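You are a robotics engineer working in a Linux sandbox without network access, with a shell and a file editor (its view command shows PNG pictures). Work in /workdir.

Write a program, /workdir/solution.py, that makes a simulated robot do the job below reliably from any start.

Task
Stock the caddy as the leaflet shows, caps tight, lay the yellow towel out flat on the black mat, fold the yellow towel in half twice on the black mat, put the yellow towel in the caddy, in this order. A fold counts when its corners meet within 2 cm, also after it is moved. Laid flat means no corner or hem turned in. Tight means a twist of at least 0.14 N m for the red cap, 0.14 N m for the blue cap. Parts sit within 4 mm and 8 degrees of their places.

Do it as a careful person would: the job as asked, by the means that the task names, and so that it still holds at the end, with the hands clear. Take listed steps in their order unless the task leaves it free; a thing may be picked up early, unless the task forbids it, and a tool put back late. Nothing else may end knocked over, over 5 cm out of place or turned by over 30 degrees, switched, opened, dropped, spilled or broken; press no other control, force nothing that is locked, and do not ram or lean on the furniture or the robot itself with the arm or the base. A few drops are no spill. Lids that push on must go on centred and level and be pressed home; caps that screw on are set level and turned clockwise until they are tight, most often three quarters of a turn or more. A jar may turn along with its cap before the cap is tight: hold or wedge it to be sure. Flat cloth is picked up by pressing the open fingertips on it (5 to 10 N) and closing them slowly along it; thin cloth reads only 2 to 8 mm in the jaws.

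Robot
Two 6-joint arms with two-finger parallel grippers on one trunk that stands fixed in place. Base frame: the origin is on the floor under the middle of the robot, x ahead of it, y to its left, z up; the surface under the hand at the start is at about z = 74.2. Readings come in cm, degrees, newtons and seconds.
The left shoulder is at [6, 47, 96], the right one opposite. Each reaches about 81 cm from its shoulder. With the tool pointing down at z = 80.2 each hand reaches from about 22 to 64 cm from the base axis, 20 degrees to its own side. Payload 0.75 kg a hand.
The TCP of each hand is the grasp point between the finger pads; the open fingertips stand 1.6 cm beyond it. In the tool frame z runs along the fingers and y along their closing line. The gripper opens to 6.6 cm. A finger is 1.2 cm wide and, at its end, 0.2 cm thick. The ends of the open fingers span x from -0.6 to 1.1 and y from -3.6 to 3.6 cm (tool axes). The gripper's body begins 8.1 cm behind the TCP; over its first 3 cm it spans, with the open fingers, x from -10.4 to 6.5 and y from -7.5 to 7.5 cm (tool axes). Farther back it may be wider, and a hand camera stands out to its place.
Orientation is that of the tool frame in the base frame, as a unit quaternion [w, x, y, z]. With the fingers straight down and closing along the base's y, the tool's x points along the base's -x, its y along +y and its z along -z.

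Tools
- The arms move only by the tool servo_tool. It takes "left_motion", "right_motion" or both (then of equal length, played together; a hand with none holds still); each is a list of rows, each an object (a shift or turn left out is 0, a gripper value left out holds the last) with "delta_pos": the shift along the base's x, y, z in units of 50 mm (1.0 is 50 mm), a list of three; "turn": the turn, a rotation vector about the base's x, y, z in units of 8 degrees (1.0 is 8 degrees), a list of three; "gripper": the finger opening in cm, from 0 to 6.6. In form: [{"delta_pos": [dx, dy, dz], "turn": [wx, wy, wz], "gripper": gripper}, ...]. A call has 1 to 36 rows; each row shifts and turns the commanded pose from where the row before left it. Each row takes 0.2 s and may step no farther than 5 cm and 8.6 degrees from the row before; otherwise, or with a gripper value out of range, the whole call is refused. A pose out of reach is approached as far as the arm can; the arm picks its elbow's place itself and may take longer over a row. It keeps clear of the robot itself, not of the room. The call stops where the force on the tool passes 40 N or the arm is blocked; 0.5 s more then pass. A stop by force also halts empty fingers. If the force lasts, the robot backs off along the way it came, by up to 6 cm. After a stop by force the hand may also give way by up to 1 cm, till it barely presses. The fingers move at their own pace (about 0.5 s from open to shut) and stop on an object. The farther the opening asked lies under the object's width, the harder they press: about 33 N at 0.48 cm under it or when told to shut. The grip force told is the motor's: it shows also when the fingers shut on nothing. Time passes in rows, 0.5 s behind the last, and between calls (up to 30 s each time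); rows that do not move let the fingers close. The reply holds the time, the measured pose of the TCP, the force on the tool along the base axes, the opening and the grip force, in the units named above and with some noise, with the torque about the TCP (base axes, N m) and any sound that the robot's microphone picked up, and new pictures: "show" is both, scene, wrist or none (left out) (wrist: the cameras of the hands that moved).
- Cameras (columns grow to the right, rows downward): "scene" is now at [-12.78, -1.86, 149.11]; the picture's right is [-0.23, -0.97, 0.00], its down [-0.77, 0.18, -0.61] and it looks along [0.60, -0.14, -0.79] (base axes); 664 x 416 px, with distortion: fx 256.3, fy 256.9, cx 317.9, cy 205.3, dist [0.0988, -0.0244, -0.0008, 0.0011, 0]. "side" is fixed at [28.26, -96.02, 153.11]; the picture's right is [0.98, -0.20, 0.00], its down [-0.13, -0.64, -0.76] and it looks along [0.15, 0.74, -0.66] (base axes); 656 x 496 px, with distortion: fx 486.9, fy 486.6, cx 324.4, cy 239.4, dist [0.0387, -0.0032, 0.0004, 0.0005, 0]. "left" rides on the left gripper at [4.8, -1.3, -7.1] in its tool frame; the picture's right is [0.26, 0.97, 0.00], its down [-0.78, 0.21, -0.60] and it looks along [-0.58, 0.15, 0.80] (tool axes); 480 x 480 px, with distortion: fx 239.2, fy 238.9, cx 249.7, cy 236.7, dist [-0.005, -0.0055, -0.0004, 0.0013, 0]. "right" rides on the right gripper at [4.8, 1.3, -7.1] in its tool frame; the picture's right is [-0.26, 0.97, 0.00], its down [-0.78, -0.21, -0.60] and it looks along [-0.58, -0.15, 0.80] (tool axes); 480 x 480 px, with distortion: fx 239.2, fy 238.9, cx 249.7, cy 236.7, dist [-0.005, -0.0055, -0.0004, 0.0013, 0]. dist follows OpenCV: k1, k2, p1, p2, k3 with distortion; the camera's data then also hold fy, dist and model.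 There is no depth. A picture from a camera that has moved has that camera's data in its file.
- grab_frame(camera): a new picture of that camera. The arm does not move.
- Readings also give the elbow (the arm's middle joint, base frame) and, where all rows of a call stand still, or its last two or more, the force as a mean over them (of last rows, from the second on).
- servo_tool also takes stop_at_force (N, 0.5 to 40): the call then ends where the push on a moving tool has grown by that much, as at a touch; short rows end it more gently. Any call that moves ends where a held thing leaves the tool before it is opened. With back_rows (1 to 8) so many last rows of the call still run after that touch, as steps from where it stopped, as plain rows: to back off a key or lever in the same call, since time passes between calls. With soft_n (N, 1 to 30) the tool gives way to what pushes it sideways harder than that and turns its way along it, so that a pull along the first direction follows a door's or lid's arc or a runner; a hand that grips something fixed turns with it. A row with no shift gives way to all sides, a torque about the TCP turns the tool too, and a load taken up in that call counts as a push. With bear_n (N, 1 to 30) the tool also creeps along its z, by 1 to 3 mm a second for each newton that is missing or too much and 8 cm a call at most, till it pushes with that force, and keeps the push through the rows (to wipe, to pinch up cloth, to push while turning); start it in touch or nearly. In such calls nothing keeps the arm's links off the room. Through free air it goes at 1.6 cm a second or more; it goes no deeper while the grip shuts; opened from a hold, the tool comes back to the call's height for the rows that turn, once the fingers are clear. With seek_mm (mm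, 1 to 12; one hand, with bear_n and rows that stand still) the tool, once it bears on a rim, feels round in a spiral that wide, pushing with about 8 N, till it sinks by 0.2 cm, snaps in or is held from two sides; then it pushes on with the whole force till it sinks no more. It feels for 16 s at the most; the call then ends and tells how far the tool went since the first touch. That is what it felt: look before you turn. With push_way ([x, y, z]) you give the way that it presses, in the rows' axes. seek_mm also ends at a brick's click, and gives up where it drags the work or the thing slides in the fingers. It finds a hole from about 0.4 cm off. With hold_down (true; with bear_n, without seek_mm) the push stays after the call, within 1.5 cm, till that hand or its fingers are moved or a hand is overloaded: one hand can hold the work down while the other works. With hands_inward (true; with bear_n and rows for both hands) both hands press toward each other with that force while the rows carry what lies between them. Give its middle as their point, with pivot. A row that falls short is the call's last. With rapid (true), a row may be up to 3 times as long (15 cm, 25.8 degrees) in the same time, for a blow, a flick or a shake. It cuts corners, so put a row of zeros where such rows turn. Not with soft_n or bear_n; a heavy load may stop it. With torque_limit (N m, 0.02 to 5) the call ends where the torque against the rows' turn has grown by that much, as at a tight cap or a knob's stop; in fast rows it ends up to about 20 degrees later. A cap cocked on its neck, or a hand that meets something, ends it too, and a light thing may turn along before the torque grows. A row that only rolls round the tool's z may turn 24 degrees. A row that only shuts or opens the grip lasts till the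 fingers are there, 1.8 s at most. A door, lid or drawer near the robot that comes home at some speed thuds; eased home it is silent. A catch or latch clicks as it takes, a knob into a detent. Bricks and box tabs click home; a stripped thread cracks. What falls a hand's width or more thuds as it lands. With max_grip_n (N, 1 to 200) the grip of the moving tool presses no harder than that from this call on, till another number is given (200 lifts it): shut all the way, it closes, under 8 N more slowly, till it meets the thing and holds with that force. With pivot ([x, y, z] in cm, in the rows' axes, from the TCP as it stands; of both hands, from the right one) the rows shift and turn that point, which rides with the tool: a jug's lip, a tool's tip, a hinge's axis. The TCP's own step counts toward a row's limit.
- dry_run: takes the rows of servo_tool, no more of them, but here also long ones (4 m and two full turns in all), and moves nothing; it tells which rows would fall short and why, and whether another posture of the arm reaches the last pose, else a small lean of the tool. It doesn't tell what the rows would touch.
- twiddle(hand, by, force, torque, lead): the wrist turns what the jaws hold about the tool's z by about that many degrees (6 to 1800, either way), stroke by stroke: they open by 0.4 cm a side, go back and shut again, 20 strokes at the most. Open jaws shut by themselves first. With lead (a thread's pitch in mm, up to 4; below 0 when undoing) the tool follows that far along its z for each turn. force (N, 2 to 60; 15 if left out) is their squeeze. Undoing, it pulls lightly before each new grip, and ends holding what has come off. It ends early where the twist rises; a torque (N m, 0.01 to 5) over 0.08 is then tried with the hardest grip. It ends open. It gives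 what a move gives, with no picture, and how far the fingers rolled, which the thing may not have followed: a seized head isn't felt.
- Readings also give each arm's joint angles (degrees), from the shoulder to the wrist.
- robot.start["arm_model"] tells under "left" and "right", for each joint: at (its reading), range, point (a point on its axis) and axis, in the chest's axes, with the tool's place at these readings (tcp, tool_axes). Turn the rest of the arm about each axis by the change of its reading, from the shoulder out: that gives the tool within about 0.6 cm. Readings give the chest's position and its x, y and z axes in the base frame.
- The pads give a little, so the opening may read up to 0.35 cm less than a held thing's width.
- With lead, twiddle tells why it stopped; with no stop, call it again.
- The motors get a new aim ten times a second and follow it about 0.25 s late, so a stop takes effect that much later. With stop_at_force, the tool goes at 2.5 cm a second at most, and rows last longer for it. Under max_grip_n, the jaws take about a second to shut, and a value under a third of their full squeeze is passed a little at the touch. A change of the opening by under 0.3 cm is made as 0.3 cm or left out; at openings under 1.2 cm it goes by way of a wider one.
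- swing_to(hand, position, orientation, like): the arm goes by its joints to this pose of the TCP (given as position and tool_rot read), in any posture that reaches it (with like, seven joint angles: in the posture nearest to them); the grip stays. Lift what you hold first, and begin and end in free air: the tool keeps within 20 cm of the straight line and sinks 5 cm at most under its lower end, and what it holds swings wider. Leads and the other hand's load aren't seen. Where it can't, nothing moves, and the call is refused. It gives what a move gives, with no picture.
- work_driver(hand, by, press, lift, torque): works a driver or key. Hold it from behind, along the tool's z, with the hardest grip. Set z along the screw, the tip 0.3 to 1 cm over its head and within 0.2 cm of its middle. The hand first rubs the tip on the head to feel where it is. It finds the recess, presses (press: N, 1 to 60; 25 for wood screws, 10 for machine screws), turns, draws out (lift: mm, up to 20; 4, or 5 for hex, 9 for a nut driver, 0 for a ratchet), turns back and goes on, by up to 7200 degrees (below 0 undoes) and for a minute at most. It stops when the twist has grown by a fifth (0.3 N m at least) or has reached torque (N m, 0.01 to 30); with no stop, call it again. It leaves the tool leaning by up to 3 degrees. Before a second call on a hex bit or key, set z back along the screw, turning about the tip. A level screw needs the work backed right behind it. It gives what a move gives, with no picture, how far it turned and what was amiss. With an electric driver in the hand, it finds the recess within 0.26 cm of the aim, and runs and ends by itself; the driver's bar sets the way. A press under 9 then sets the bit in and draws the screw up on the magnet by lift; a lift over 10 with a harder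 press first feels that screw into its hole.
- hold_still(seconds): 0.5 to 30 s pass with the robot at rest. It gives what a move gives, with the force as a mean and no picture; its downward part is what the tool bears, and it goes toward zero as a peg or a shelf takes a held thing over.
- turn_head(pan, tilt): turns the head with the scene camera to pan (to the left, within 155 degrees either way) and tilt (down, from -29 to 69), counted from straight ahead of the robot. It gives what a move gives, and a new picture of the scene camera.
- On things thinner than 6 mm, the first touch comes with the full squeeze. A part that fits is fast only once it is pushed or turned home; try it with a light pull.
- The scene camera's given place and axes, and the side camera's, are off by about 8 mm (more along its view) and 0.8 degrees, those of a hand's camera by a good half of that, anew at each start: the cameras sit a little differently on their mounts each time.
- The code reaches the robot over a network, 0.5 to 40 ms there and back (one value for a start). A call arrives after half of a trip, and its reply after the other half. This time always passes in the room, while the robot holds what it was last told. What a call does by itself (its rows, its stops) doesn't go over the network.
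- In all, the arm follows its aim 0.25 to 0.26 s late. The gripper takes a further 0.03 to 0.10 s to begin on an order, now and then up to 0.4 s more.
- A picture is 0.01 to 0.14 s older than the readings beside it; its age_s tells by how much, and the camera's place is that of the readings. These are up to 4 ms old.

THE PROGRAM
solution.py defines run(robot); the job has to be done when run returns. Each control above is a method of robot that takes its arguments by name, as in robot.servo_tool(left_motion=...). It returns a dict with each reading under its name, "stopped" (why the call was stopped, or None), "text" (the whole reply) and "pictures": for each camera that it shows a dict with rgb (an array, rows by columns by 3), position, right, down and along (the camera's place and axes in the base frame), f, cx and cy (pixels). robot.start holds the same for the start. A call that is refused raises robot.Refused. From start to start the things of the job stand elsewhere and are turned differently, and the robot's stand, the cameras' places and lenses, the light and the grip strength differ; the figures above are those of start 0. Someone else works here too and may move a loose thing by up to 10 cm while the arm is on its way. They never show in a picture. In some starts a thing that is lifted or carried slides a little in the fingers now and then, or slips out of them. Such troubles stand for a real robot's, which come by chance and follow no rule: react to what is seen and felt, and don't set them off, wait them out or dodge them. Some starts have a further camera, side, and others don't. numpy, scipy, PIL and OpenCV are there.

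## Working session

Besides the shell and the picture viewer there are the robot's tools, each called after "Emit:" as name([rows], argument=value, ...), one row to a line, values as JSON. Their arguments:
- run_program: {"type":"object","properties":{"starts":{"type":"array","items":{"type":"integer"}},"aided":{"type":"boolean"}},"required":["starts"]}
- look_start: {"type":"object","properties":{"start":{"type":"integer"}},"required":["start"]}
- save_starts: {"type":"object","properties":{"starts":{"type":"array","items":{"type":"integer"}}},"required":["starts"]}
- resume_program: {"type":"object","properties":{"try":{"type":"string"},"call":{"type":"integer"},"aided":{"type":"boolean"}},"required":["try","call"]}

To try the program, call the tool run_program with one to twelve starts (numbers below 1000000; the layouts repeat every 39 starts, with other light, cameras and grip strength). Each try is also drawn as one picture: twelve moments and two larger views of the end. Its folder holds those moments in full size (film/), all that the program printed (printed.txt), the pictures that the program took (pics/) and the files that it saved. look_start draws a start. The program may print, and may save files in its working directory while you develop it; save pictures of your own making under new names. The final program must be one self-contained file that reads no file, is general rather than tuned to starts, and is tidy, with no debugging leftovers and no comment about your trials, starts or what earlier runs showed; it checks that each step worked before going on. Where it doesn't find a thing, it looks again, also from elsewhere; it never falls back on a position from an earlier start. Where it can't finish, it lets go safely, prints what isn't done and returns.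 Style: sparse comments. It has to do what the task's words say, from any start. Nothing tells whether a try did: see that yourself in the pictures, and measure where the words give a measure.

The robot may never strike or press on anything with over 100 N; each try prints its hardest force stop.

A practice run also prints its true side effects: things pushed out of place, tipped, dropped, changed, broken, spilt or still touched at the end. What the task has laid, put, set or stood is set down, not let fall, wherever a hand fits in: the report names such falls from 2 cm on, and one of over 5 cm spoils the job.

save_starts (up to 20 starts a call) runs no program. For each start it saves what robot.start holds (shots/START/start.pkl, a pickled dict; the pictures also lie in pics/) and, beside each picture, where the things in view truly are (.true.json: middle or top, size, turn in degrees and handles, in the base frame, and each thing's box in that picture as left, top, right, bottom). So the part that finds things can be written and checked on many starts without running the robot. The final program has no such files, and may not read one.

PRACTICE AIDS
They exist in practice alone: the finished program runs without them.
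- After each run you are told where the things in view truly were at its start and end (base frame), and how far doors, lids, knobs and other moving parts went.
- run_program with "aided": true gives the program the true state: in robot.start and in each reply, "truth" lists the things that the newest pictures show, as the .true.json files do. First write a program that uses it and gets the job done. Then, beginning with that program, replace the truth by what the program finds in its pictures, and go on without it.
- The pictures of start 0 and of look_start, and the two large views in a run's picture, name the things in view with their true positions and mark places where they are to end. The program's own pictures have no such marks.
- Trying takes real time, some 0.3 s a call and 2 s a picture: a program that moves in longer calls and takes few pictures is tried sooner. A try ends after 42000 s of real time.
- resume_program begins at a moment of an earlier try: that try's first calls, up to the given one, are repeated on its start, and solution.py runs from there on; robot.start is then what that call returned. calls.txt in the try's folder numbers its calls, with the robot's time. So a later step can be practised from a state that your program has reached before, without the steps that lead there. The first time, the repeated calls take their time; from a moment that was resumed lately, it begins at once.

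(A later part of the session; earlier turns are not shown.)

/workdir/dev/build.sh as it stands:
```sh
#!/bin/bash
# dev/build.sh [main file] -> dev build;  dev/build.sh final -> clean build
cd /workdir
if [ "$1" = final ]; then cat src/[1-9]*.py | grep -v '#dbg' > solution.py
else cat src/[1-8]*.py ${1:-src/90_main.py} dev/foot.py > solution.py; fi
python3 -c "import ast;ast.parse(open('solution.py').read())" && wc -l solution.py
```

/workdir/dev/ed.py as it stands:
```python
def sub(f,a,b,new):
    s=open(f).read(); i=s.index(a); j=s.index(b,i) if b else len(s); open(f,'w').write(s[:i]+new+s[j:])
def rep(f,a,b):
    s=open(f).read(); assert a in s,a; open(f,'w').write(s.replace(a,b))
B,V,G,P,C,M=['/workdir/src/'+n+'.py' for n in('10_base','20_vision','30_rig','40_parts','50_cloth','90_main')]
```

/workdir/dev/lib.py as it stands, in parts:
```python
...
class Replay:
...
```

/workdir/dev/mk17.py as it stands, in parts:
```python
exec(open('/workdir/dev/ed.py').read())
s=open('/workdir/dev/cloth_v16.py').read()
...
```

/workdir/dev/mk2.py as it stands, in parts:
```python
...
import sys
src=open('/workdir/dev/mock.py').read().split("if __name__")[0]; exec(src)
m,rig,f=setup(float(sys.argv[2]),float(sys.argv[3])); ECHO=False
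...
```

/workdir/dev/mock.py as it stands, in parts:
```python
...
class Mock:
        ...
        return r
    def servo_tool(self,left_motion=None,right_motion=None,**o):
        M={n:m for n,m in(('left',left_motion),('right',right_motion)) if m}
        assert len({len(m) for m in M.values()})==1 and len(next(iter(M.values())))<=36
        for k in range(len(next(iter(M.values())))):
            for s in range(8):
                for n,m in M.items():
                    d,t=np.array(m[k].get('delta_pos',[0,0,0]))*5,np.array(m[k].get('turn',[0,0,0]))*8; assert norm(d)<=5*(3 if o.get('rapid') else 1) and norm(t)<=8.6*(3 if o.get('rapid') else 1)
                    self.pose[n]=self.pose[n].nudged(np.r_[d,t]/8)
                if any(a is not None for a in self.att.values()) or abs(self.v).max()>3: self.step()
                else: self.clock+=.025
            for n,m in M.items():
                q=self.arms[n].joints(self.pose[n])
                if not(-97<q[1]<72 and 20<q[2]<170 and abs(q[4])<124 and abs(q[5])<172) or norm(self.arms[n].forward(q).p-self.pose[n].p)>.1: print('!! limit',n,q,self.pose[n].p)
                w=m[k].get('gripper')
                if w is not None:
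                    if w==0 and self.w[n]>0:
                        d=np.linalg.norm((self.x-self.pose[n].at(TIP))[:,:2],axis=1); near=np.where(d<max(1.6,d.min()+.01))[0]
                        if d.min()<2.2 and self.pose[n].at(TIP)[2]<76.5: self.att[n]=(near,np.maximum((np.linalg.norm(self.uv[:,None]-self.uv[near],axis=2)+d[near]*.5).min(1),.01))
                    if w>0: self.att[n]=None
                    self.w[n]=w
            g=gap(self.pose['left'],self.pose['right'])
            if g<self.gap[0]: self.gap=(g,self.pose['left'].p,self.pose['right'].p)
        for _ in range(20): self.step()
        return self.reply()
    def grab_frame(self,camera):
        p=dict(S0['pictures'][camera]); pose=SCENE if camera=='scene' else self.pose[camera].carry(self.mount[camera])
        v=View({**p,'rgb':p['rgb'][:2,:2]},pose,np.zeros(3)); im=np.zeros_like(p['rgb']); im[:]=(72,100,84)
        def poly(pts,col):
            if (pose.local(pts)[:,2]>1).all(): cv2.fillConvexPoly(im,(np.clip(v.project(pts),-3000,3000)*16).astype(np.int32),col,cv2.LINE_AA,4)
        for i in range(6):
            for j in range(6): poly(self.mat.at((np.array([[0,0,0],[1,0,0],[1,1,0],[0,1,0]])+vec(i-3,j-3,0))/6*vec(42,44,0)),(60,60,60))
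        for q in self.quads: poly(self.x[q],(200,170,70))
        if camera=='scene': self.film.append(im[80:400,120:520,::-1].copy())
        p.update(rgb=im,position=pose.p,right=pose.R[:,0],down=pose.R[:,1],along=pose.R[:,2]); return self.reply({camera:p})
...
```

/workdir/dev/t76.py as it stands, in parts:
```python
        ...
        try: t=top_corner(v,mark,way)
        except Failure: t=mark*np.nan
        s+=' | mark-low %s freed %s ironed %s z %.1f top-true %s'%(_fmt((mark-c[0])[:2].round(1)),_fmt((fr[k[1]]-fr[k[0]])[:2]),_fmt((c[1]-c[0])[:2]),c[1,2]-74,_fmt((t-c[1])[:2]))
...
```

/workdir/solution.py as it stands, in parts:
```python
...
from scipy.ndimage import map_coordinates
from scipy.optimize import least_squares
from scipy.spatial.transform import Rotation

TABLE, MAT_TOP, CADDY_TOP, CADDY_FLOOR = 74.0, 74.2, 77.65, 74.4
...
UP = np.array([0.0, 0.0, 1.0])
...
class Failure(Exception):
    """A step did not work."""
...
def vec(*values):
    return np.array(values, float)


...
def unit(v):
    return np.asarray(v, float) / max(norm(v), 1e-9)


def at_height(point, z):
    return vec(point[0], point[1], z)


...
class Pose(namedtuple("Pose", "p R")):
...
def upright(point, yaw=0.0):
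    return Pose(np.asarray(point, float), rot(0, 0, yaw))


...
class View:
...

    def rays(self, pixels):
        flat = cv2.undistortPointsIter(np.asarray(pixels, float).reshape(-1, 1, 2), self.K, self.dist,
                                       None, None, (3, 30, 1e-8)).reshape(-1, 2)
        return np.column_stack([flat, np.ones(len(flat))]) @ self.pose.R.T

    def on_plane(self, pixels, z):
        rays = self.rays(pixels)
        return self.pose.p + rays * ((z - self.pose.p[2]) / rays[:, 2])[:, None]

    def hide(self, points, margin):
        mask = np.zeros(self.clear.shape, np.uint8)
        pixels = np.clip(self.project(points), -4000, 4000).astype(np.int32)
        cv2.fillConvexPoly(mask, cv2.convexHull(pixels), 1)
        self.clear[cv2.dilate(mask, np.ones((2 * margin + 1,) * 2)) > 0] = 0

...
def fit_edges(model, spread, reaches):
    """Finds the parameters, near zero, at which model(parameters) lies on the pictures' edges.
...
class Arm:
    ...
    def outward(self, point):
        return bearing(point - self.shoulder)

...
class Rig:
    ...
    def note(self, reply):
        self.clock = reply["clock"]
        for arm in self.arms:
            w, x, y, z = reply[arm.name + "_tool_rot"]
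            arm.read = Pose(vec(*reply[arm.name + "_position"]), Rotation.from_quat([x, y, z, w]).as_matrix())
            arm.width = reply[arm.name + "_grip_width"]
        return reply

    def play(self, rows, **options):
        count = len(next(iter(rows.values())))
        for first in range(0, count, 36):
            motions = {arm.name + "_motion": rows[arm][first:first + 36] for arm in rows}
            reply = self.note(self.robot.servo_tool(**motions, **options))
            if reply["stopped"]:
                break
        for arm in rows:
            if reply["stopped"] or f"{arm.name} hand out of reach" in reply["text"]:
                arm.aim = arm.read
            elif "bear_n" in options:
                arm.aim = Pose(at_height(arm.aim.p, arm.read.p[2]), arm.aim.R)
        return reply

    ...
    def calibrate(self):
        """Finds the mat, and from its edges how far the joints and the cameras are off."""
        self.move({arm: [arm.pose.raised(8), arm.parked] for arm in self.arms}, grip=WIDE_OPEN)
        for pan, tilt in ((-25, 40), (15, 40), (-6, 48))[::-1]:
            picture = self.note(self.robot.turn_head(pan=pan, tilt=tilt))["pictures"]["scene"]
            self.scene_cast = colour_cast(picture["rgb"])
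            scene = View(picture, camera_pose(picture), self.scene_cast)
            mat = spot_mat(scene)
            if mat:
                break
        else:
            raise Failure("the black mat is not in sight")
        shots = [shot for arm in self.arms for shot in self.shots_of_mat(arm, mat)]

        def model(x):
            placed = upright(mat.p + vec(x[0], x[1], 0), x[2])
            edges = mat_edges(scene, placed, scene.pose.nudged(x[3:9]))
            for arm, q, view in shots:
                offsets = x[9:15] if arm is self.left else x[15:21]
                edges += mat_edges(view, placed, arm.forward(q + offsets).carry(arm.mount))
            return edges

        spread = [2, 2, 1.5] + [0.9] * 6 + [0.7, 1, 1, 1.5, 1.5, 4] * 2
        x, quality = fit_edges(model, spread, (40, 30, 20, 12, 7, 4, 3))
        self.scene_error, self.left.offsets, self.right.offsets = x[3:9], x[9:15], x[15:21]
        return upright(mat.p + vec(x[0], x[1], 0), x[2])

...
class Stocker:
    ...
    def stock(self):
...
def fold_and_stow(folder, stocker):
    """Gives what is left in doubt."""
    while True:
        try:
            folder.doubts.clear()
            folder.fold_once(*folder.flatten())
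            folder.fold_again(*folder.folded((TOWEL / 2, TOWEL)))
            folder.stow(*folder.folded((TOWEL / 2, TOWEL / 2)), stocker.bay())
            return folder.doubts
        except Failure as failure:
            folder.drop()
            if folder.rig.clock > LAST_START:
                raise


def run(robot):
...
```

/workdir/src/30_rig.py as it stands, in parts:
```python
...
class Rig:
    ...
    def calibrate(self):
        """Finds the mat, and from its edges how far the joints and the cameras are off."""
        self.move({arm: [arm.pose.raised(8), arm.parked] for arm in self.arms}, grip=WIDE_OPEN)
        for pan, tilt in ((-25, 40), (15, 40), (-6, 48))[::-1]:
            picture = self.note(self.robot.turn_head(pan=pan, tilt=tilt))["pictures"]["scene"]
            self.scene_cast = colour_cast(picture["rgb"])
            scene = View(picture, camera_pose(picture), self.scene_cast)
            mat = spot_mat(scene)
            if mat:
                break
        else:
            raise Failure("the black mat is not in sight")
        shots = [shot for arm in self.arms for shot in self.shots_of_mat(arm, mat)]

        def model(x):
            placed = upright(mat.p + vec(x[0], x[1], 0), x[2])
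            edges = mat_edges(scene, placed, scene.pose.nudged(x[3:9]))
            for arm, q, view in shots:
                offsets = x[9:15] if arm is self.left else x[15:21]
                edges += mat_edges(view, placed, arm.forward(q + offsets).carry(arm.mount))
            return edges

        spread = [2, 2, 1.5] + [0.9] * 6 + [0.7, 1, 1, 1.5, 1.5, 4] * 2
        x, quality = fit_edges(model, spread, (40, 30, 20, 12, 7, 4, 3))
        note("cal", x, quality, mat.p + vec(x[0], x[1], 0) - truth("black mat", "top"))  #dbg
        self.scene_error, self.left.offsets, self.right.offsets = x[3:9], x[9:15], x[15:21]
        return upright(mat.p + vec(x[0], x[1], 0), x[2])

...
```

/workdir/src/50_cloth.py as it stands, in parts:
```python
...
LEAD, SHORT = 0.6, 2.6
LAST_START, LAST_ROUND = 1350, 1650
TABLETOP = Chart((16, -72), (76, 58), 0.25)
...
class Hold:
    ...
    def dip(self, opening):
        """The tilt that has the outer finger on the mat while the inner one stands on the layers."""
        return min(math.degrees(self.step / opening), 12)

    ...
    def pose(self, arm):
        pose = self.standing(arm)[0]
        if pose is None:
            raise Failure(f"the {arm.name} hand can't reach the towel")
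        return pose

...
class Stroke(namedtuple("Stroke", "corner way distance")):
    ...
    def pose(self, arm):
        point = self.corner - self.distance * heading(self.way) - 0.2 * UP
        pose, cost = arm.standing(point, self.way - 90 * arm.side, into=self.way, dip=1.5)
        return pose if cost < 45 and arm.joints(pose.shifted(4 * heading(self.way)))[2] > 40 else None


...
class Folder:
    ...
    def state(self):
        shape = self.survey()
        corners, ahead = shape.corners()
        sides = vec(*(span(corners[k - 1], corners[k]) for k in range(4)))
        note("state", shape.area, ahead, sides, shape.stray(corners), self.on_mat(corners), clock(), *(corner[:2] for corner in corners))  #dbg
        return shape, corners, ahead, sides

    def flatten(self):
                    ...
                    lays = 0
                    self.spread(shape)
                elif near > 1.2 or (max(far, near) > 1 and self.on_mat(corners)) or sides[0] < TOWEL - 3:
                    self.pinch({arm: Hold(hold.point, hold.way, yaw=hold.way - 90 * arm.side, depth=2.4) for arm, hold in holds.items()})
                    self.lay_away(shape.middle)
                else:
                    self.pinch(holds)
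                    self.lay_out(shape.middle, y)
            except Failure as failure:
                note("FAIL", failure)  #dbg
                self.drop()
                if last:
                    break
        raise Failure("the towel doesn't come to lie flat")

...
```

```bash
cd /workdir; python3 - <<'E'
exec(open('/workdir/dev/ed.py').read())
rep(B,'from scipy.optimize import least_squares\n','')
rep(V,'''    def on_plane(self, pixels, z):
        rays = self.rays(pixels)
        return self.pose.p + rays * ((z - self.pose.p[2]) / rays[:, 2])[:, None]

''','')
rep(G,'x, quality = fit_edges(model, spread, (40, 30, 20, 12, 7, 4, 3))','x = fit_edges(model, spread, (40, 30, 20, 12, 7, 4, 3))[0]')
rep(G,'note("cal", x, quality,','note("cal", x,')
rep(G,'in ((-25, 40), (15, 40), (-6, 48))[::-1]:','in ((-6, 48), (15, 40), (-25, 40)):')
for f in (P,C):
    s=open(f).read().replace('except Failure as failure:','except Failure:').replace('note("FAIL", failure)','note("FAIL", traceback.format_exc().split("Failure: ")[-1])')
    open(f,'w').write(s)
rep(M,'''            if folder.rig.clock > LAST_START:
                raise
''','''            if folder.rig.clock > LAST_START:
                raise
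            print(f"Starting over with the towel: {failure}.")
''')
rep(C,'LAST_START, LAST_ROUND = 1350, 1650','LAST_START, LAST_ROUND = 1400, 1700  # seconds after which no new attempt, and no new laying out, is begun')
E
grep -n "failure" src/40_parts.py src/50_cloth.py; grep -n "\.rays(" src/*.py; dev/build.sh final; awk 'length>132{print FILENAME":"FNR": "$0}' solution.py
```

```text
src/50_cloth.py:341:        """After a failure: whatever is still held is lowered onto the table and let go."""
1754 solution.py
solution.py:1176:                 slack = at_height(arm.read.p - arm.aim.p + 0.15 * unit(shift) + 0.4 * out * np.clip(2 * unit(shift) @ out, -1, 1), 0)
solution.py:1178:                     {"delta_pos": (side * (before - after) / 10).tolist(), "turn": (roll / 8 * (after > 0)).tolist(), "gripper": after}
solution.py:1221:                 self.sweep({arm: hold.into for arm, hold in missing.items()}, {arm: hold.dip(2.0) for arm, hold in missing.items()}, 0, PINCH_FORCE - 1, 3)
solution.py:1291:                                  (at_height(point + spot - middle, CLOTH + 3), None)] for arm, (point, _) in self.held.items()}, 4.0)
solution.py:1333:                           yaw + (0.2 + 0.8 * k) * change) for k, height in ((0, 15), (0.3, length), (0.65, length + 4), (1, length + 4))]
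solution.py:1353:         ways = {arm: [(at_height(point - middle + start + by * heading(way), CLOTH + height), arm.outward(point) + turn) for by, height in legs]
solution.py:1503:                     self.pinch({arm: Hold(hold.point, hold.way, yaw=hold.way - 90 * arm.side, depth=2.4) for arm, hold in holds.items()})
solution.py:1553:         ends = {arm: (near.point + far.point) / 2 + vec(LEAD, 0, 0) + turn @ (hold.point + hold.grip - more * heading(ahead) - middle)
solution.py:1692:         self.verify(span(top, goal) < 1.5 and span(top, outline) < 2.6 and span(outline, lower) < 1.6 and (outline - lower) @ along < 0.8,
solution.py:1710:         self.lead({arm: [(bay.p + by * slope + height * UP, yaw) for by, height in ((-8, 20), (-2, 17), (3.5, 12), (7.5, 6), (9, 2.2))]}, 1.5)
```

```bash
cd /workdir; cp solution.py /tmp/before.py; python3 - <<'E'
exec(open('/workdir/dev/ed.py').read())
rep(C,'''slack = at_height(arm.read.p - arm.aim.p + 0.15 * unit(shift) + 0.4 * out''','''slack = at_height(arm.read.p - arm.aim.p + 0.15 * unit(shift)
                                  + 0.4 * out''')
rep(C,'''.tolist(), "turn": (roll / 8 * (after > 0)).tolist(), "gripper": after}
                    for before''','''.tolist(), "turn": (roll / 8 * (after > 0)).tolist(),
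                     "gripper": after} for before''')
rep(C,'''for arm, hold in missing.items()}, {arm: hold.dip(2.0)''','''for arm, hold in missing.items()},
                           {arm: hold.dip(2.0)''')
rep(C,'''CLOTH + 3), None)] for arm, (point, _) in self.held.items()}, 4.0)''','''CLOTH + 3), None)]
                           for arm, (point, _) in self.held.items()}, 4.0)''')
rep(C,'''* change) for k, height in ((0, 15)''','''* change)
                         for k, height in ((0, 15)''')
rep(C,'''arm.outward(point) + turn) for by, height in legs]
                for arm,''','''arm.outward(point) + turn)
                      for by, height in legs] for arm,''')
rep(C,'''depth=2.4) for arm, hold in holds.items()})''','''depth=2.4)
                                for arm, hold in holds.items()})''')
rep(C,'''vec(LEAD, 0, 0) + turn @ (hold.point''','''vec(LEAD, 0, 0)
                + turn @ (hold.point''')
rep(C,''' < 1.6 and (outline - lower) @ along < 0.8,
                    "the corners''',''' < 1.6
                    and (outline - lower) @ along < 0.8, "the corners''')
rep(C,'''height * UP, yaw) for by, height in ((-8, 20)''','''height * UP, yaw)
                         for by, height in ((-8, 20)''')
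E
dev/build.sh final; python3 -c "
import ast
print(ast.dump(ast.parse(open('/tmp/before.py').read()))==ast.dump(ast.parse(open('solution.py').read())))"
python3 - <<'E'
exec(open('/workdir/dev/ed.py').read())
s=open(V).read(); i=s.index('    def rays('); j=s.index('    def hide(self'); open(V,'w').write(s[:i]+s[j:])
E
dev/build.sh final; grep -n "rays" solution.py; cp src/50_cloth.py dev/cloth_v19.py; cp solution.py dev/final_v19.py
cat > /tmp/fm.py <<'E'
import re,sys
src=open('/workdir/dev/mock.py').read()
print(src[src.index('def grab_frame'):][-1500:])
E
python3 /tmp/fm.py; tail -45 solution.py
```

```text
1761 solution.py
True
1756 solution.py
1024:        """How far the rim strays from the quadrilateral."""
ec(42,44,0)),(60,60,60))
        for q in self.quads: poly(self.x[q],(200,170,70))
        if camera=='scene': self.film.append(im[80:400,120:520,::-1].copy())
        p.update(rgb=im,position=pose.p,right=pose.R[:,0],down=pose.R[:,1],along=pose.R[:,2]); return self.reply({camera:p})
def rawpose_rel(n):
    w,x,y,z=S0[n+'_tool_rot']; return Pose(vec(*S0[n+'_position']),Ro.from_quat([x,y,z,w]).as_matrix()).relative(rawpose(S0['pictures'][n]))
SCENE=rawpose(S0['pictures']['scene'])
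def setup(mx,my,seed=0):
    mat=upright(vec(mx,my,MAT_TOP)); m=Mock(mat,seed); LOG.clear(); rig=Rig(_Tap(m)); rig.scene_cast=np.zeros(3)
    for a in rig.arms: a.mount,a.cast=m.mount[a.name],np.zeros(3)
    return m,rig,Folder(rig,mat)
if __name__=='__main__':
    mx,my=float(sys.argv[1]),float(sys.argv[2]); m,rig,f=setup(mx,my,int(sys.argv[3]))
    ECHO=False
    for kv in sys.argv[4:]: OPT[kv.split('=')[0]]=float(kv.split('=')[1])
    class St:
        def bay(self): return upright(at_height(f.mat.p+vec(-6.5,-36.5,0),CADDY_FLOOR))
    exec(open('/workdir/src/90_main.py').read())
    if OPT.get('lax'): f.folded=lambda sizes: f.state()[1:3]; f.left_behind=lambda arm: 0
    try: fold_and_stow(f,St())
    except Exception: print(traceback.format_exc()[-600:])
    print('\n'.join(n[:130] for n in NOTES if n.split()[1] in('FAIL','state','judged','end','@peeled','folded','@stowed','RESYNC','verify','errors','pair','@end'))); print('clock',m.clock,'gap',m.gap)
    mont(m.film,'/workdir/v/mock.png',8,200)

                         for by, height in ((-8, 20), (-2, 17), (3.5, 12), (7.5, 6), (9, 2.2))]}, 1.5)
        self.release(arm, rise=0.9, opening=5.0)
        self.pat(bay.p + 9 * slope, yaw)
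        top, outline = self.sight(bay.p + 11.5 * slope, bearing(-slope))
        if span(top, outline) > 0.8:
            self.pat(top - 0.8 * slope, yaw)
            top, outline = self.sight(outline, bearing(-slope))
        if 1.4 < span(top, outline) < 4:
            self.slide(top, outline + 0.6 * unit(top - outline), bearing(-slope))
            top, outline = self.sight(outline, bearing(-slope))
        shape = self.rig.search(lambda view: spot_towel(view, z=CADDY_TOP), "towel")
        reach = abs(bay.local(shape.rim)[:, :2]).max()
        self.verify(reach < BAY_SIZE / 2 + 1.5 and 0.12 < shape.area / TOWEL ** 2 < 0.31 and span(top, outline) < 2.2,
                    "the towel doesn't lie evenly folded in the caddy")
# ---------------------------------------------------------------- the job

def fold_and_stow(folder, stocker):
    """Gives what is left in doubt."""
    while True:
        try:
            folder.doubts.clear()
            folder.fold_once(*folder.flatten())
            folder.fold_again(*folder.folded((TOWEL / 2, TOWEL)))
            folder.stow(*folder.folded((TOWEL / 2, TOWEL / 2)), stocker.bay())
            return folder.doubts
        except Failure as failure:
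            folder.drop()
            if folder.rig.clock > LAST_START:
                raise
            print(f"Starting over with the towel: {failure}.")


def run(robot):
    rig, undone = Rig(robot), ["stocking the caddy", "laying out, folding and stowing the towel"]
    try:
        mat = rig.calibrate()
        stocker = Stocker(rig, mat)
        stocker.stock()
        undone.pop(0)
        doubts = fold_and_stow(Folder(rig, mat), stocker)
        print(f"Not done: {'; '.join(doubts)}." if doubts else "Done.")
    except (Failure, robot.Refused) as failure:
        print(f"Not done: {', '.join(undone)} ({failure}).")
    with suppress(Failure, robot.Refused):
        rig.park(*rig.arms)
```

```bash
cd /workdir; python3 - <<'E'
exec(open('/workdir/dev/ed.py').read())
rep(G,'''            reply = self.note(self.robot.servo_tool(**motions, **options))
''','''            try:
                reply = self.note(self.robot.servo_tool(**motions, **options))
            except self.robot.Refused as refusal:
                for arm in rows:
                    arm.aim = arm.read
                raise Failure(str(refusal)) from refusal
''')
s=open(C).read().rstrip('\n')+'\n\n\n'; open(C,'w').write(s)
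E
dev/build.sh final; cp solution.py dev/final_v19.py; cp src/50_cloth.py dev/cloth_v19.py
cat > dev/smoke.py <<'E'
import sys,importlib.util as u
sys.argv=['x']; __name__='smoke'
exec(open('/workdir/dev/mock.py').read())
sp=u.spec_from_file_location('sol','/workdir/solution.py'); S=u.module_from_spec(sp); sp.loader.exec_module(S)
r=Replay('062_start0'); r.n=0
class Chk:
    Refused=RuntimeError; start=r.start; worst=0
    def __getattr__(self,name):
        def call(**k):
            r.n+=1; e=r.log[r.n]; assert e['call']==name,(r.n,name,e['call'])
            for key in('left_motion','right_motion'):
                if key in k:
                    a,b=(np.sum([row.get('delta_pos',[0,0,0]) for row in m],0) for m in(k[key],e['args'][key])); Chk.worst=max(Chk.worst,abs(a-b).max()*5)
            return r.reply(r.n)
        return call
rig=S.Rig(Chk()); mat=rig.calibrate(); st=S.Stocker(rig,mat); st.stock(); print('stock replayed',r.n,'worst shift difference',Chk.worst)
mat=S.upright(vec(44.5,-8,MAT_TOP)); m=Mock(mat,1); rig=S.Rig(m); rig.scene_cast=np.zeros(3)
for a in rig.arms: a.mount,a.cast=S.Pose(*m.mount[a.name]),np.zeros(3)
class St:
    def bay(self): return S.upright(at_height(mat.p+vec(-6.5,-36.5,0),CADDY_FLOOR))
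S.LAST_START,S.LAST_ROUND=0,230
f=S.Folder(rig,mat); f.folded=lambda sizes: f.state()[1:3]
try: print(S.fold_and_stow(f,St()))
except S.Failure as e: print('Failure',e)
print(m.clock)
E
timeout 400 python3 dev/smoke.py 2>&1 | grep -v "!! limit" | tail -12
```

```text
1763 solution.py
stock replayed 247 worst shift difference 0
["the towel didn't lie quite flat", "the corners of the second fold don't meet", 'a corner of the towel slips out of the fingers', "the towel doesn't lie evenly folded in the caddy"]
489.9999999998282
```

```bash
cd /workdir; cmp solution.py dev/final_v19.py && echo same
```

```text
same
```

Emit:
run_program(starts=[43,47,54,56,60,61,63,66,70,74])

```text
start 43: the program ran to its end; ended at 2043 s after 1420 calls; force stops 0; side effects: none; picture: runs/063_start43/film.png
truly, at the start (base frame, cm): red sample bottle middle [33.3, 25.0, 78.3], turned 37.0 degrees; blue sample bottle middle [41.6, 32.3, 78.3], turned -90.0 degrees; red cap middle [46.0, 18.0, 74.8], turned -131.0 degrees; blue cap middle [33.6, 36.6, 74.8], turned -18.0 degrees; yellow towel middle [57.4, 28.3, 76.0], its own corners [[51.9, 26.6, 74.1], [56.5, 15.9, 74.7], [59.7, 19.6, 74.9], [55.7, 43.0, 75.0]], 19% lying open; black mat top [44.5, -8.0, 74.2], turned -90.0 degrees; caddy top [38.0, -44.5, 74.4], turned -90.0 degrees; caddy middle [41.5, -44.5, 75.8], turned -90.0 degrees
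truly, at the end (base frame, cm): red sample bottle middle [52.8, -38.6, 78.7], turned 142.0 degrees; blue sample bottle middle [52.7, -50.2, 78.7], turned -7.0 degrees; red cap middle [52.8, -38.6, 82.5], turned -28.0 degrees; blue cap middle [52.7, -50.2, 82.5], turned 65.0 degrees; yellow towel middle [41.1, -39.0, 76.3], its own corners [[30.5, -50.6, 75.0], [33.0, -53.1, 76.5], [40.8, -35.9, 74.5], [42.4, -33.1, 74.1]], 32% lying open; black mat top [44.5, -8.0, 74.2], turned -90.0 degrees; caddy top [38.2, -44.5, 74.4], turned -90.0 degrees; caddy middle [41.7, -44.5, 75.8], turned -90.0 degrees
Starting over with the towel: the corners of the second fold don't meet.
Starting over with the towel: the fold is not even.
Not done: the corners of the second fold don't meet; a corner of the towel slips out of the fingers; the towel doesn't lie evenly folded in the caddy.

start 47: the program ran to its end; ended at 1537 s after 1029 calls; force stops 0; side effects: none; picture: runs/063_start47/film.png
truly, at the start (base frame, cm): red sample bottle middle [36.5, 0.7, 78.4], turned 18.0 degrees; blue sample bottle middle [35.2, 7.9, 78.3], turned 170.0 degrees; red cap middle [38.9, 21.9, 74.8], turned -73.0 degrees; blue cap middle [28.2, 10.4, 74.8], turned 176.0 degrees; yellow towel middle [52.5, 14.6, 76.3], its own corners [[46.6, 14.2, 74.1], [47.8, 3.9, 74.1], [52.8, 5.5, 76.4], [52.8, 26.1, 76.3]], 17% lying open; black mat top [44.5, -23.0, 74.2], turned -90.0 degrees; caddy top [38.0, -59.5, 74.4], turned -90.0 degrees
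truly, at the end (base frame, cm): red sample bottle middle [52.8, -53.7, 78.7], turned 135.0 degrees; blue sample bottle middle [52.7, -65.4, 78.7], turned 91.0 degrees; red cap middle [52.8, -53.7, 82.5], turned 15.0 degrees; blue cap middle [52.7, -65.4, 82.5], turned -92.0 degrees; yellow towel middle [37.2, -60.0, 75.9], its own corners [[29.8, -67.3, 74.5], [30.7, -67.7, 74.9], [31.2, -68.3, 74.5], [30.9, -67.3, 75.4]], 19% lying open; black mat top [44.5, -23.0, 74.2], turned -90.0 degrees; caddy top [38.2, -59.5, 74.4], turned -90.0 degrees; caddy middle [41.7, -59.5, 75.8], turned -90.0 degrees
Starting over with the towel: the corners of the second fold don't meet.
Starting over with the towel: the towel is not in the fingers.
Done.

start 54: the program ran to its end; ended at 888 s after 609 calls; force stops 0; side effects: none; picture: runs/063_start54/film.png
truly, at the start (base frame, cm): red sample bottle middle [41.3, 19.2, 78.3], turned -94.0 degrees; blue sample bottle middle [44.4, 28.8, 78.3], turned 90.0 degrees; red cap middle [37.2, 35.5, 74.8], turned 127.0 degrees; blue cap middle [34.2, 19.6, 74.8], turned 15.0 degrees; yellow towel middle [57.8, 31.8, 75.8], its own corners [[51.7, 29.2, 74.1], [58.7, 20.0, 74.1], [63.9, 25.0, 74.3], [55.6, 43.6, 74.2]], 22% lying open; black mat top [44.5, -8.0, 74.2], turned -90.0 degrees; caddy top [38.0, -44.5, 74.4], turned -90.0 degrees
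truly, at the end (base frame, cm): red sample bottle middle [52.7, -38.7, 78.7], turned 20.0 degrees; blue sample bottle middle [52.7, -50.3, 78.7], turned 146.0 degrees; red cap middle [52.7, -38.7, 82.5], turned -141.0 degrees; blue cap middle [52.7, -50.3, 82.5], turned 94.0 degrees; yellow towel middle [37.7, -45.8, 75.9], its own corners [[29.4, -51.3, 74.5], [29.5, -51.6, 74.6], [29.8, -52.2, 74.6], [30.0, -51.3, 75.4]], 19% lying open; black mat top [44.5, -8.0, 74.2], turned -90.0 degrees; caddy top [38.2, -44.5, 74.4], turned -90.0 degrees; caddy middle [41.7, -44.5, 75.8], turned -90.0 degrees
Done.

start 56: the program ran to its end; ended at 1787 s after 1139 calls; force stops 0; side effects: none; picture: runs/063_start56/film.png
truly, at the start (base frame, cm): red sample bottle middle [30.2, 9.3, 78.3], turned 2.0 degrees; blue sample bottle middle [40.9, 16.8, 78.3], turned -92.0 degrees; red cap middle [37.2, 26.4, 74.8], turned -17.0 degrees; blue cap middle [32.4, 16.3, 74.8], turned 122.0 degrees; yellow towel middle [54.1, 22.5, 75.9], its own corners [[48.2, 22.5, 74.1], [51.8, 11.1, 74.1], [54.2, 13.4, 75.0], [55.6, 37.7, 74.8]], 20% lying open; black mat top [44.5, -18.0, 74.2], turned -90.0 degrees; caddy top [38.0, -54.5, 74.4], turned -90.0 degrees
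truly, at the end (base frame, cm): red sample bottle middle [52.7, -48.6, 78.7], turned 111.0 degrees; blue sample bottle middle [52.7, -60.3, 78.7], turned -5.0 degrees; red cap middle [52.7, -48.6, 82.5], turned 69.0 degrees; blue cap middle [52.7, -60.3, 82.5], turned -141.0 degrees; yellow towel middle [50.8, 1.5, 74.5], its own corners [[34.9, 17.3, 74.2], [36.9, -13.1, 74.3], [61.8, -13.4, 77.1], [62.5, 15.4, 75.5]], 84% lying open; black mat top [44.5, -18.0, 74.2], turned -90.0 degrees; caddy top [38.2, -54.5, 74.4], turned -90.0 degrees; caddy middle [41.7, -54.5, 75.8], turned -90.0 degrees
Starting over with the towel: the corners of the second fold don't meet.
Not done: laying out, folding and stowing the towel (the towel doesn't come to lie flat).

start 60: the program ran to its end; ended at 1503 s after 1033 calls; force stops 0; side effects: none; picture: runs/063_start60/film.png
truly, at the start (base frame, cm): red sample bottle middle [33.8, 22.6, 78.3], turned 20.0 degrees; blue sample bottle middle [32.0, 39.9, 78.3], turned -73.0 degrees; red cap middle [26.0, 33.1, 74.8], turned 6.0 degrees; blue cap middle [44.0, 20.8, 74.8], turned -55.0 degrees; yellow towel middle [57.2, 34.0, 76.1], its own corners [[50.6, 33.2, 74.1], [52.0, 23.6, 74.1], [56.3, 24.8, 76.2], [59.0, 46.8, 74.1]], 19% lying open; black mat top [44.5, -8.0, 74.2], turned -90.0 degrees; caddy top [38.0, -44.5, 74.4], turned -90.0 degrees; lab forms box middle [84.0, 37.0, 78.5], turned -82.0 degrees
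truly, at the end (base frame, cm): red sample bottle middle [52.8, -38.7, 78.7], turned 112.0 degrees; blue sample bottle middle [52.8, -50.3, 78.7], turned -9.0 degrees; red cap middle [52.8, -38.7, 82.5], turned 100.0 degrees; blue cap middle [52.8, -50.3, 82.5], turned 31.0 degrees; yellow towel middle [37.5, -46.3, 75.8], its own corners [[28.2, -51.4, 74.6], [30.8, -50.3, 74.8], [28.6, -50.9, 75.4], [28.4, -51.9, 74.8]], 20% lying open; black mat top [44.5, -8.0, 74.2], turned -90.0 degrees; caddy top [38.2, -44.5, 74.4], turned -90.0 degrees; caddy middle [41.7, -44.5, 75.8], turned -90.0 degrees
Starting over with the towel: the lowest corner doesn't come into the fingers.
Done.

start 61: the program ran to its end; ended at 1497 s after 1021 calls; force stops 1, the hardest at 40 N; side effects: none; picture: runs/063_start61/film.png
truly, at the start (base frame, cm): red sample bottle middle [41.3, 9.7, 78.3], turned 156.0 degrees; blue sample bottle middle [39.6, 19.5, 78.3], turned -61.0 degrees; red cap middle [39.4, 32.5, 74.8], turned -79.0 degrees; blue cap middle [29.4, 9.7, 74.8], turned -121.0 degrees; yellow towel middle [57.7, 20.7, 76.2], its own corners [[52.1, 21.3, 74.1], [51.9, 10.5, 74.1], [54.9, 12.0, 76.1], [60.3, 33.6, 74.1]], 19% lying open; black mat top [44.5, -18.0, 74.2], turned -90.0 degrees; caddy top [38.0, -54.5, 74.4], turned -90.0 degrees
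truly, at the end (base frame, cm): red sample bottle middle [52.7, -48.7, 78.7], turned -124.0 degrees; blue sample bottle middle [52.6, -60.3, 78.7], turned 19.0 degrees; red cap middle [52.7, -48.7, 82.5], turned -10.0 degrees; blue cap middle [52.6, -60.3, 82.5], turned -23.0 degrees; yellow towel middle [38.8, -53.7, 75.8], its own corners [[46.2, -47.0, 74.9], [29.4, -59.0, 76.5], [29.1, -60.7, 74.7], [32.2, -61.4, 74.5]], 25% lying open; black mat top [44.5, -18.0, 74.2], turned -90.0 degrees; caddy top [38.2, -54.5, 74.4], turned -90.0 degrees; caddy middle [41.7, -54.5, 75.8], turned -90.0 degrees
Not done: the corners of the second fold don't meet.

start 63: the program ran to its end; ended at 1194 s after 820 calls; force stops 0; side effects: none; picture: runs/063_start63/film.png
truly, at the start (base frame, cm): red sample bottle middle [38.5, 32.3, 78.3], turned -18.0 degrees; blue sample bottle middle [37.0, 21.0, 78.3], turned -171.0 degrees; red cap middle [29.4, 24.4, 74.8], turned 111.0 degrees; blue cap middle [44.4, 17.6, 74.8], turned 71.0 degrees; yellow towel middle [55.8, 27.0, 75.9], its own corners [[50.1, 24.7, 74.1], [55.4, 14.7, 74.1], [60.0, 19.6, 76.6], [53.3, 38.3, 74.1]], 20% lying open; black mat top [44.5, -13.0, 74.2], turned -90.0 degrees; caddy top [38.0, -49.5, 74.4], turned -90.0 degrees
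truly, at the end (base frame, cm): red sample bottle middle [52.8, -43.6, 78.7], turned 92.0 degrees; blue sample bottle middle [52.8, -55.3, 78.7], turned -64.0 degrees; red cap middle [52.8, -43.6, 82.5], turned -114.0 degrees; blue cap middle [52.8, -55.3, 82.5], turned 176.0 degrees; yellow towel middle [37.0, -50.0, 75.9], its own corners [[32.4, -59.1, 74.5], [31.2, -57.1, 74.9], [32.3, -59.0, 75.8], [32.1, -58.9, 75.4]], 19% lying open; black mat top [44.5, -13.0, 74.2], turned -90.0 degrees; caddy top [38.2, -49.5, 74.4], turned -90.0 degrees; caddy middle [41.7, -49.5, 75.8], turned -90.0 degrees
Starting over with the towel: the corners of the second fold don't meet.
Done.

start 66: the program ran to its end; ended at 1232 s after 840 calls; force stops 0; side effects: none; picture: runs/063_start66/film.png
truly, at the start (base frame, cm): red sample bottle middle [41.4, 20.5, 78.3], turned -48.0 degrees; blue sample bottle middle [28.3, 37.1, 78.3], turned -22.0 degrees; red cap middle [39.0, 41.6, 74.8], turned 138.0 degrees; blue cap middle [28.1, 18.9, 74.8], turned 165.0 degrees; yellow towel middle [52.6, 31.1, 76.2], its own corners [[46.6, 30.0, 74.1], [52.2, 20.9, 74.1], [54.8, 21.6, 76.7], [52.8, 44.8, 74.2]], 21% lying open; black mat top [44.5, -8.0, 74.2], turned -90.0 degrees; caddy top [38.0, -44.5, 74.4], turned -90.0 degrees
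truly, at the end (base frame, cm): red sample bottle middle [52.8, -38.6, 78.7], turned 57.0 degrees; blue sample bottle middle [52.8, -50.1, 78.7], turned 9.0 degrees; red cap middle [52.8, -38.6, 82.5], turned -143.0 degrees; blue cap middle [52.8, -50.1, 82.5], turned -146.0 degrees; yellow towel middle [36.8, -46.2, 75.7], its own corners [[29.4, -51.7, 74.5], [29.3, -51.2, 74.7], [29.5, -51.4, 75.3], [31.4, -51.9, 74.5]], 16% lying open; black mat top [44.5, -8.0, 74.2], turned -90.0 degrees; caddy top [38.3, -44.4, 74.4], turned -90.0 degrees; caddy middle [41.8, -44.4, 75.8], turned -90.0 degrees
Starting over with the towel: the fold is not even.
Done.

start 70: the program ran to its end; ended at 832 s after 566 calls; force stops 0; side effects: none; picture: runs/063_start70/film.png
truly, at the start (base frame, cm): red sample bottle middle [41.9, 7.6, 78.3], turned -70.0 degrees; blue sample bottle middle [33.3, 12.8, 78.3], turned -58.0 degrees; red cap middle [41.4, 20.6, 74.8], turned -128.0 degrees; blue cap middle [32.6, 5.2, 74.8], turned 95.0 degrees; yellow towel middle [56.1, 18.5, 76.0], its own corners [[50.0, 17.5, 74.1], [54.3, 6.8, 74.5], [56.9, 9.0, 74.4], [55.5, 32.1, 75.2]], 22% lying open; black mat top [44.5, -23.0, 74.2], turned -90.0 degrees; caddy top [38.0, -59.5, 74.4], turned -90.0 degrees
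truly, at the end (base frame, cm): red sample bottle middle [52.8, -53.6, 78.7], turned 27.0 degrees; blue sample bottle middle [52.8, -65.2, 78.7], turned 34.0 degrees; red cap middle [52.8, -53.6, 82.5], turned -44.0 degrees; blue cap middle [52.8, -65.2, 82.5], turned -161.0 degrees; yellow towel middle [36.2, -60.2, 76.1], its own corners [[30.2, -68.0, 75.1], [30.0, -68.0, 74.9], [30.5, -68.3, 74.8], [30.1, -67.4, 75.2]], 18% lying open; black mat top [44.5, -23.0, 74.2], turned -90.0 degrees; caddy top [38.3, -59.4, 74.4], turned -90.0 degrees; caddy middle [41.8, -59.5, 75.8], turned -90.0 degrees
Done.

start 74: the program ran to its end; ended at 1609 s after 1088 calls; force stops 0; side effects: none; picture: runs/063_start74/film.png
truly, at the start (base frame, cm): red sample bottle middle [34.2, 18.3, 78.3], turned 21.0 degrees; blue sample bottle middle [35.9, 26.4, 78.3], turned -3.0 degrees; red cap middle [43.6, 23.5, 74.8], turned -134.0 degrees; blue cap middle [42.9, 39.3, 74.8], turned -10.0 degrees; yellow towel middle [58.1, 28.2, 76.0], its own corners [[51.1, 25.6, 74.1], [57.4, 17.2, 74.1], [65.9, 21.1, 74.1], [57.8, 41.8, 74.1]], 25% lying open; black mat top [44.5, -8.0, 74.2], turned -90.0 degrees; caddy top [38.0, -44.5, 74.4], turned -90.0 degrees
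truly, at the end (base frame, cm): red sample bottle middle [52.7, -38.6, 78.7], turned 131.0 degrees; blue sample bottle middle [52.6, -50.3, 78.7], turned 79.0 degrees; red cap middle [52.7, -38.6, 82.5], turned -27.0 degrees; blue cap middle [52.6, -50.3, 82.5], turned 51.0 degrees; yellow towel middle [38.4, -43.9, 76.1], its own corners [[32.1, -50.7, 74.7], [31.4, -49.7, 75.4], [31.7, -51.1, 74.7], [33.3, -50.3, 74.5]], 19% lying open; black mat top [44.5, -8.0, 74.2], turned -90.0 degrees; caddy top [38.2, -44.4, 74.4], turned -90.0 degrees; caddy middle [41.7, -44.4, 75.8], turned -90.0 degrees
Not done: the corners of the second fold don't meet.
```

```bash
cd /workdir; ls -la solution.py dev/final_v19.py; cmp solution.py dev/final_v19.py && echo same; wc -l solution.py; grep -n "LAST_START\|LAST_ROUND" solution.py; ls runs | tail -12
```

```text
-rw-r--r-- 1 agent agent 90639 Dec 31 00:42 dev/final_v19.py
-rw-r--r-- 1 agent agent 90639 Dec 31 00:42 solution.py
same
1763 solution.py
972:LAST_START, LAST_ROUND = 1400, 1700  # seconds after which no new attempt, and no new laying out, is begun
1148:        if not good and self.rig.clock < LAST_START:
1482:            last = not rounds_left or self.rig.clock > LAST_ROUND
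1746:            if folder.rig.clock > LAST_START:
062_start5
062_start7
063_start43
063_start47
063_start54
063_start56
063_start60
063_start61
063_start63
063_start66
063_start70
063_start74
```

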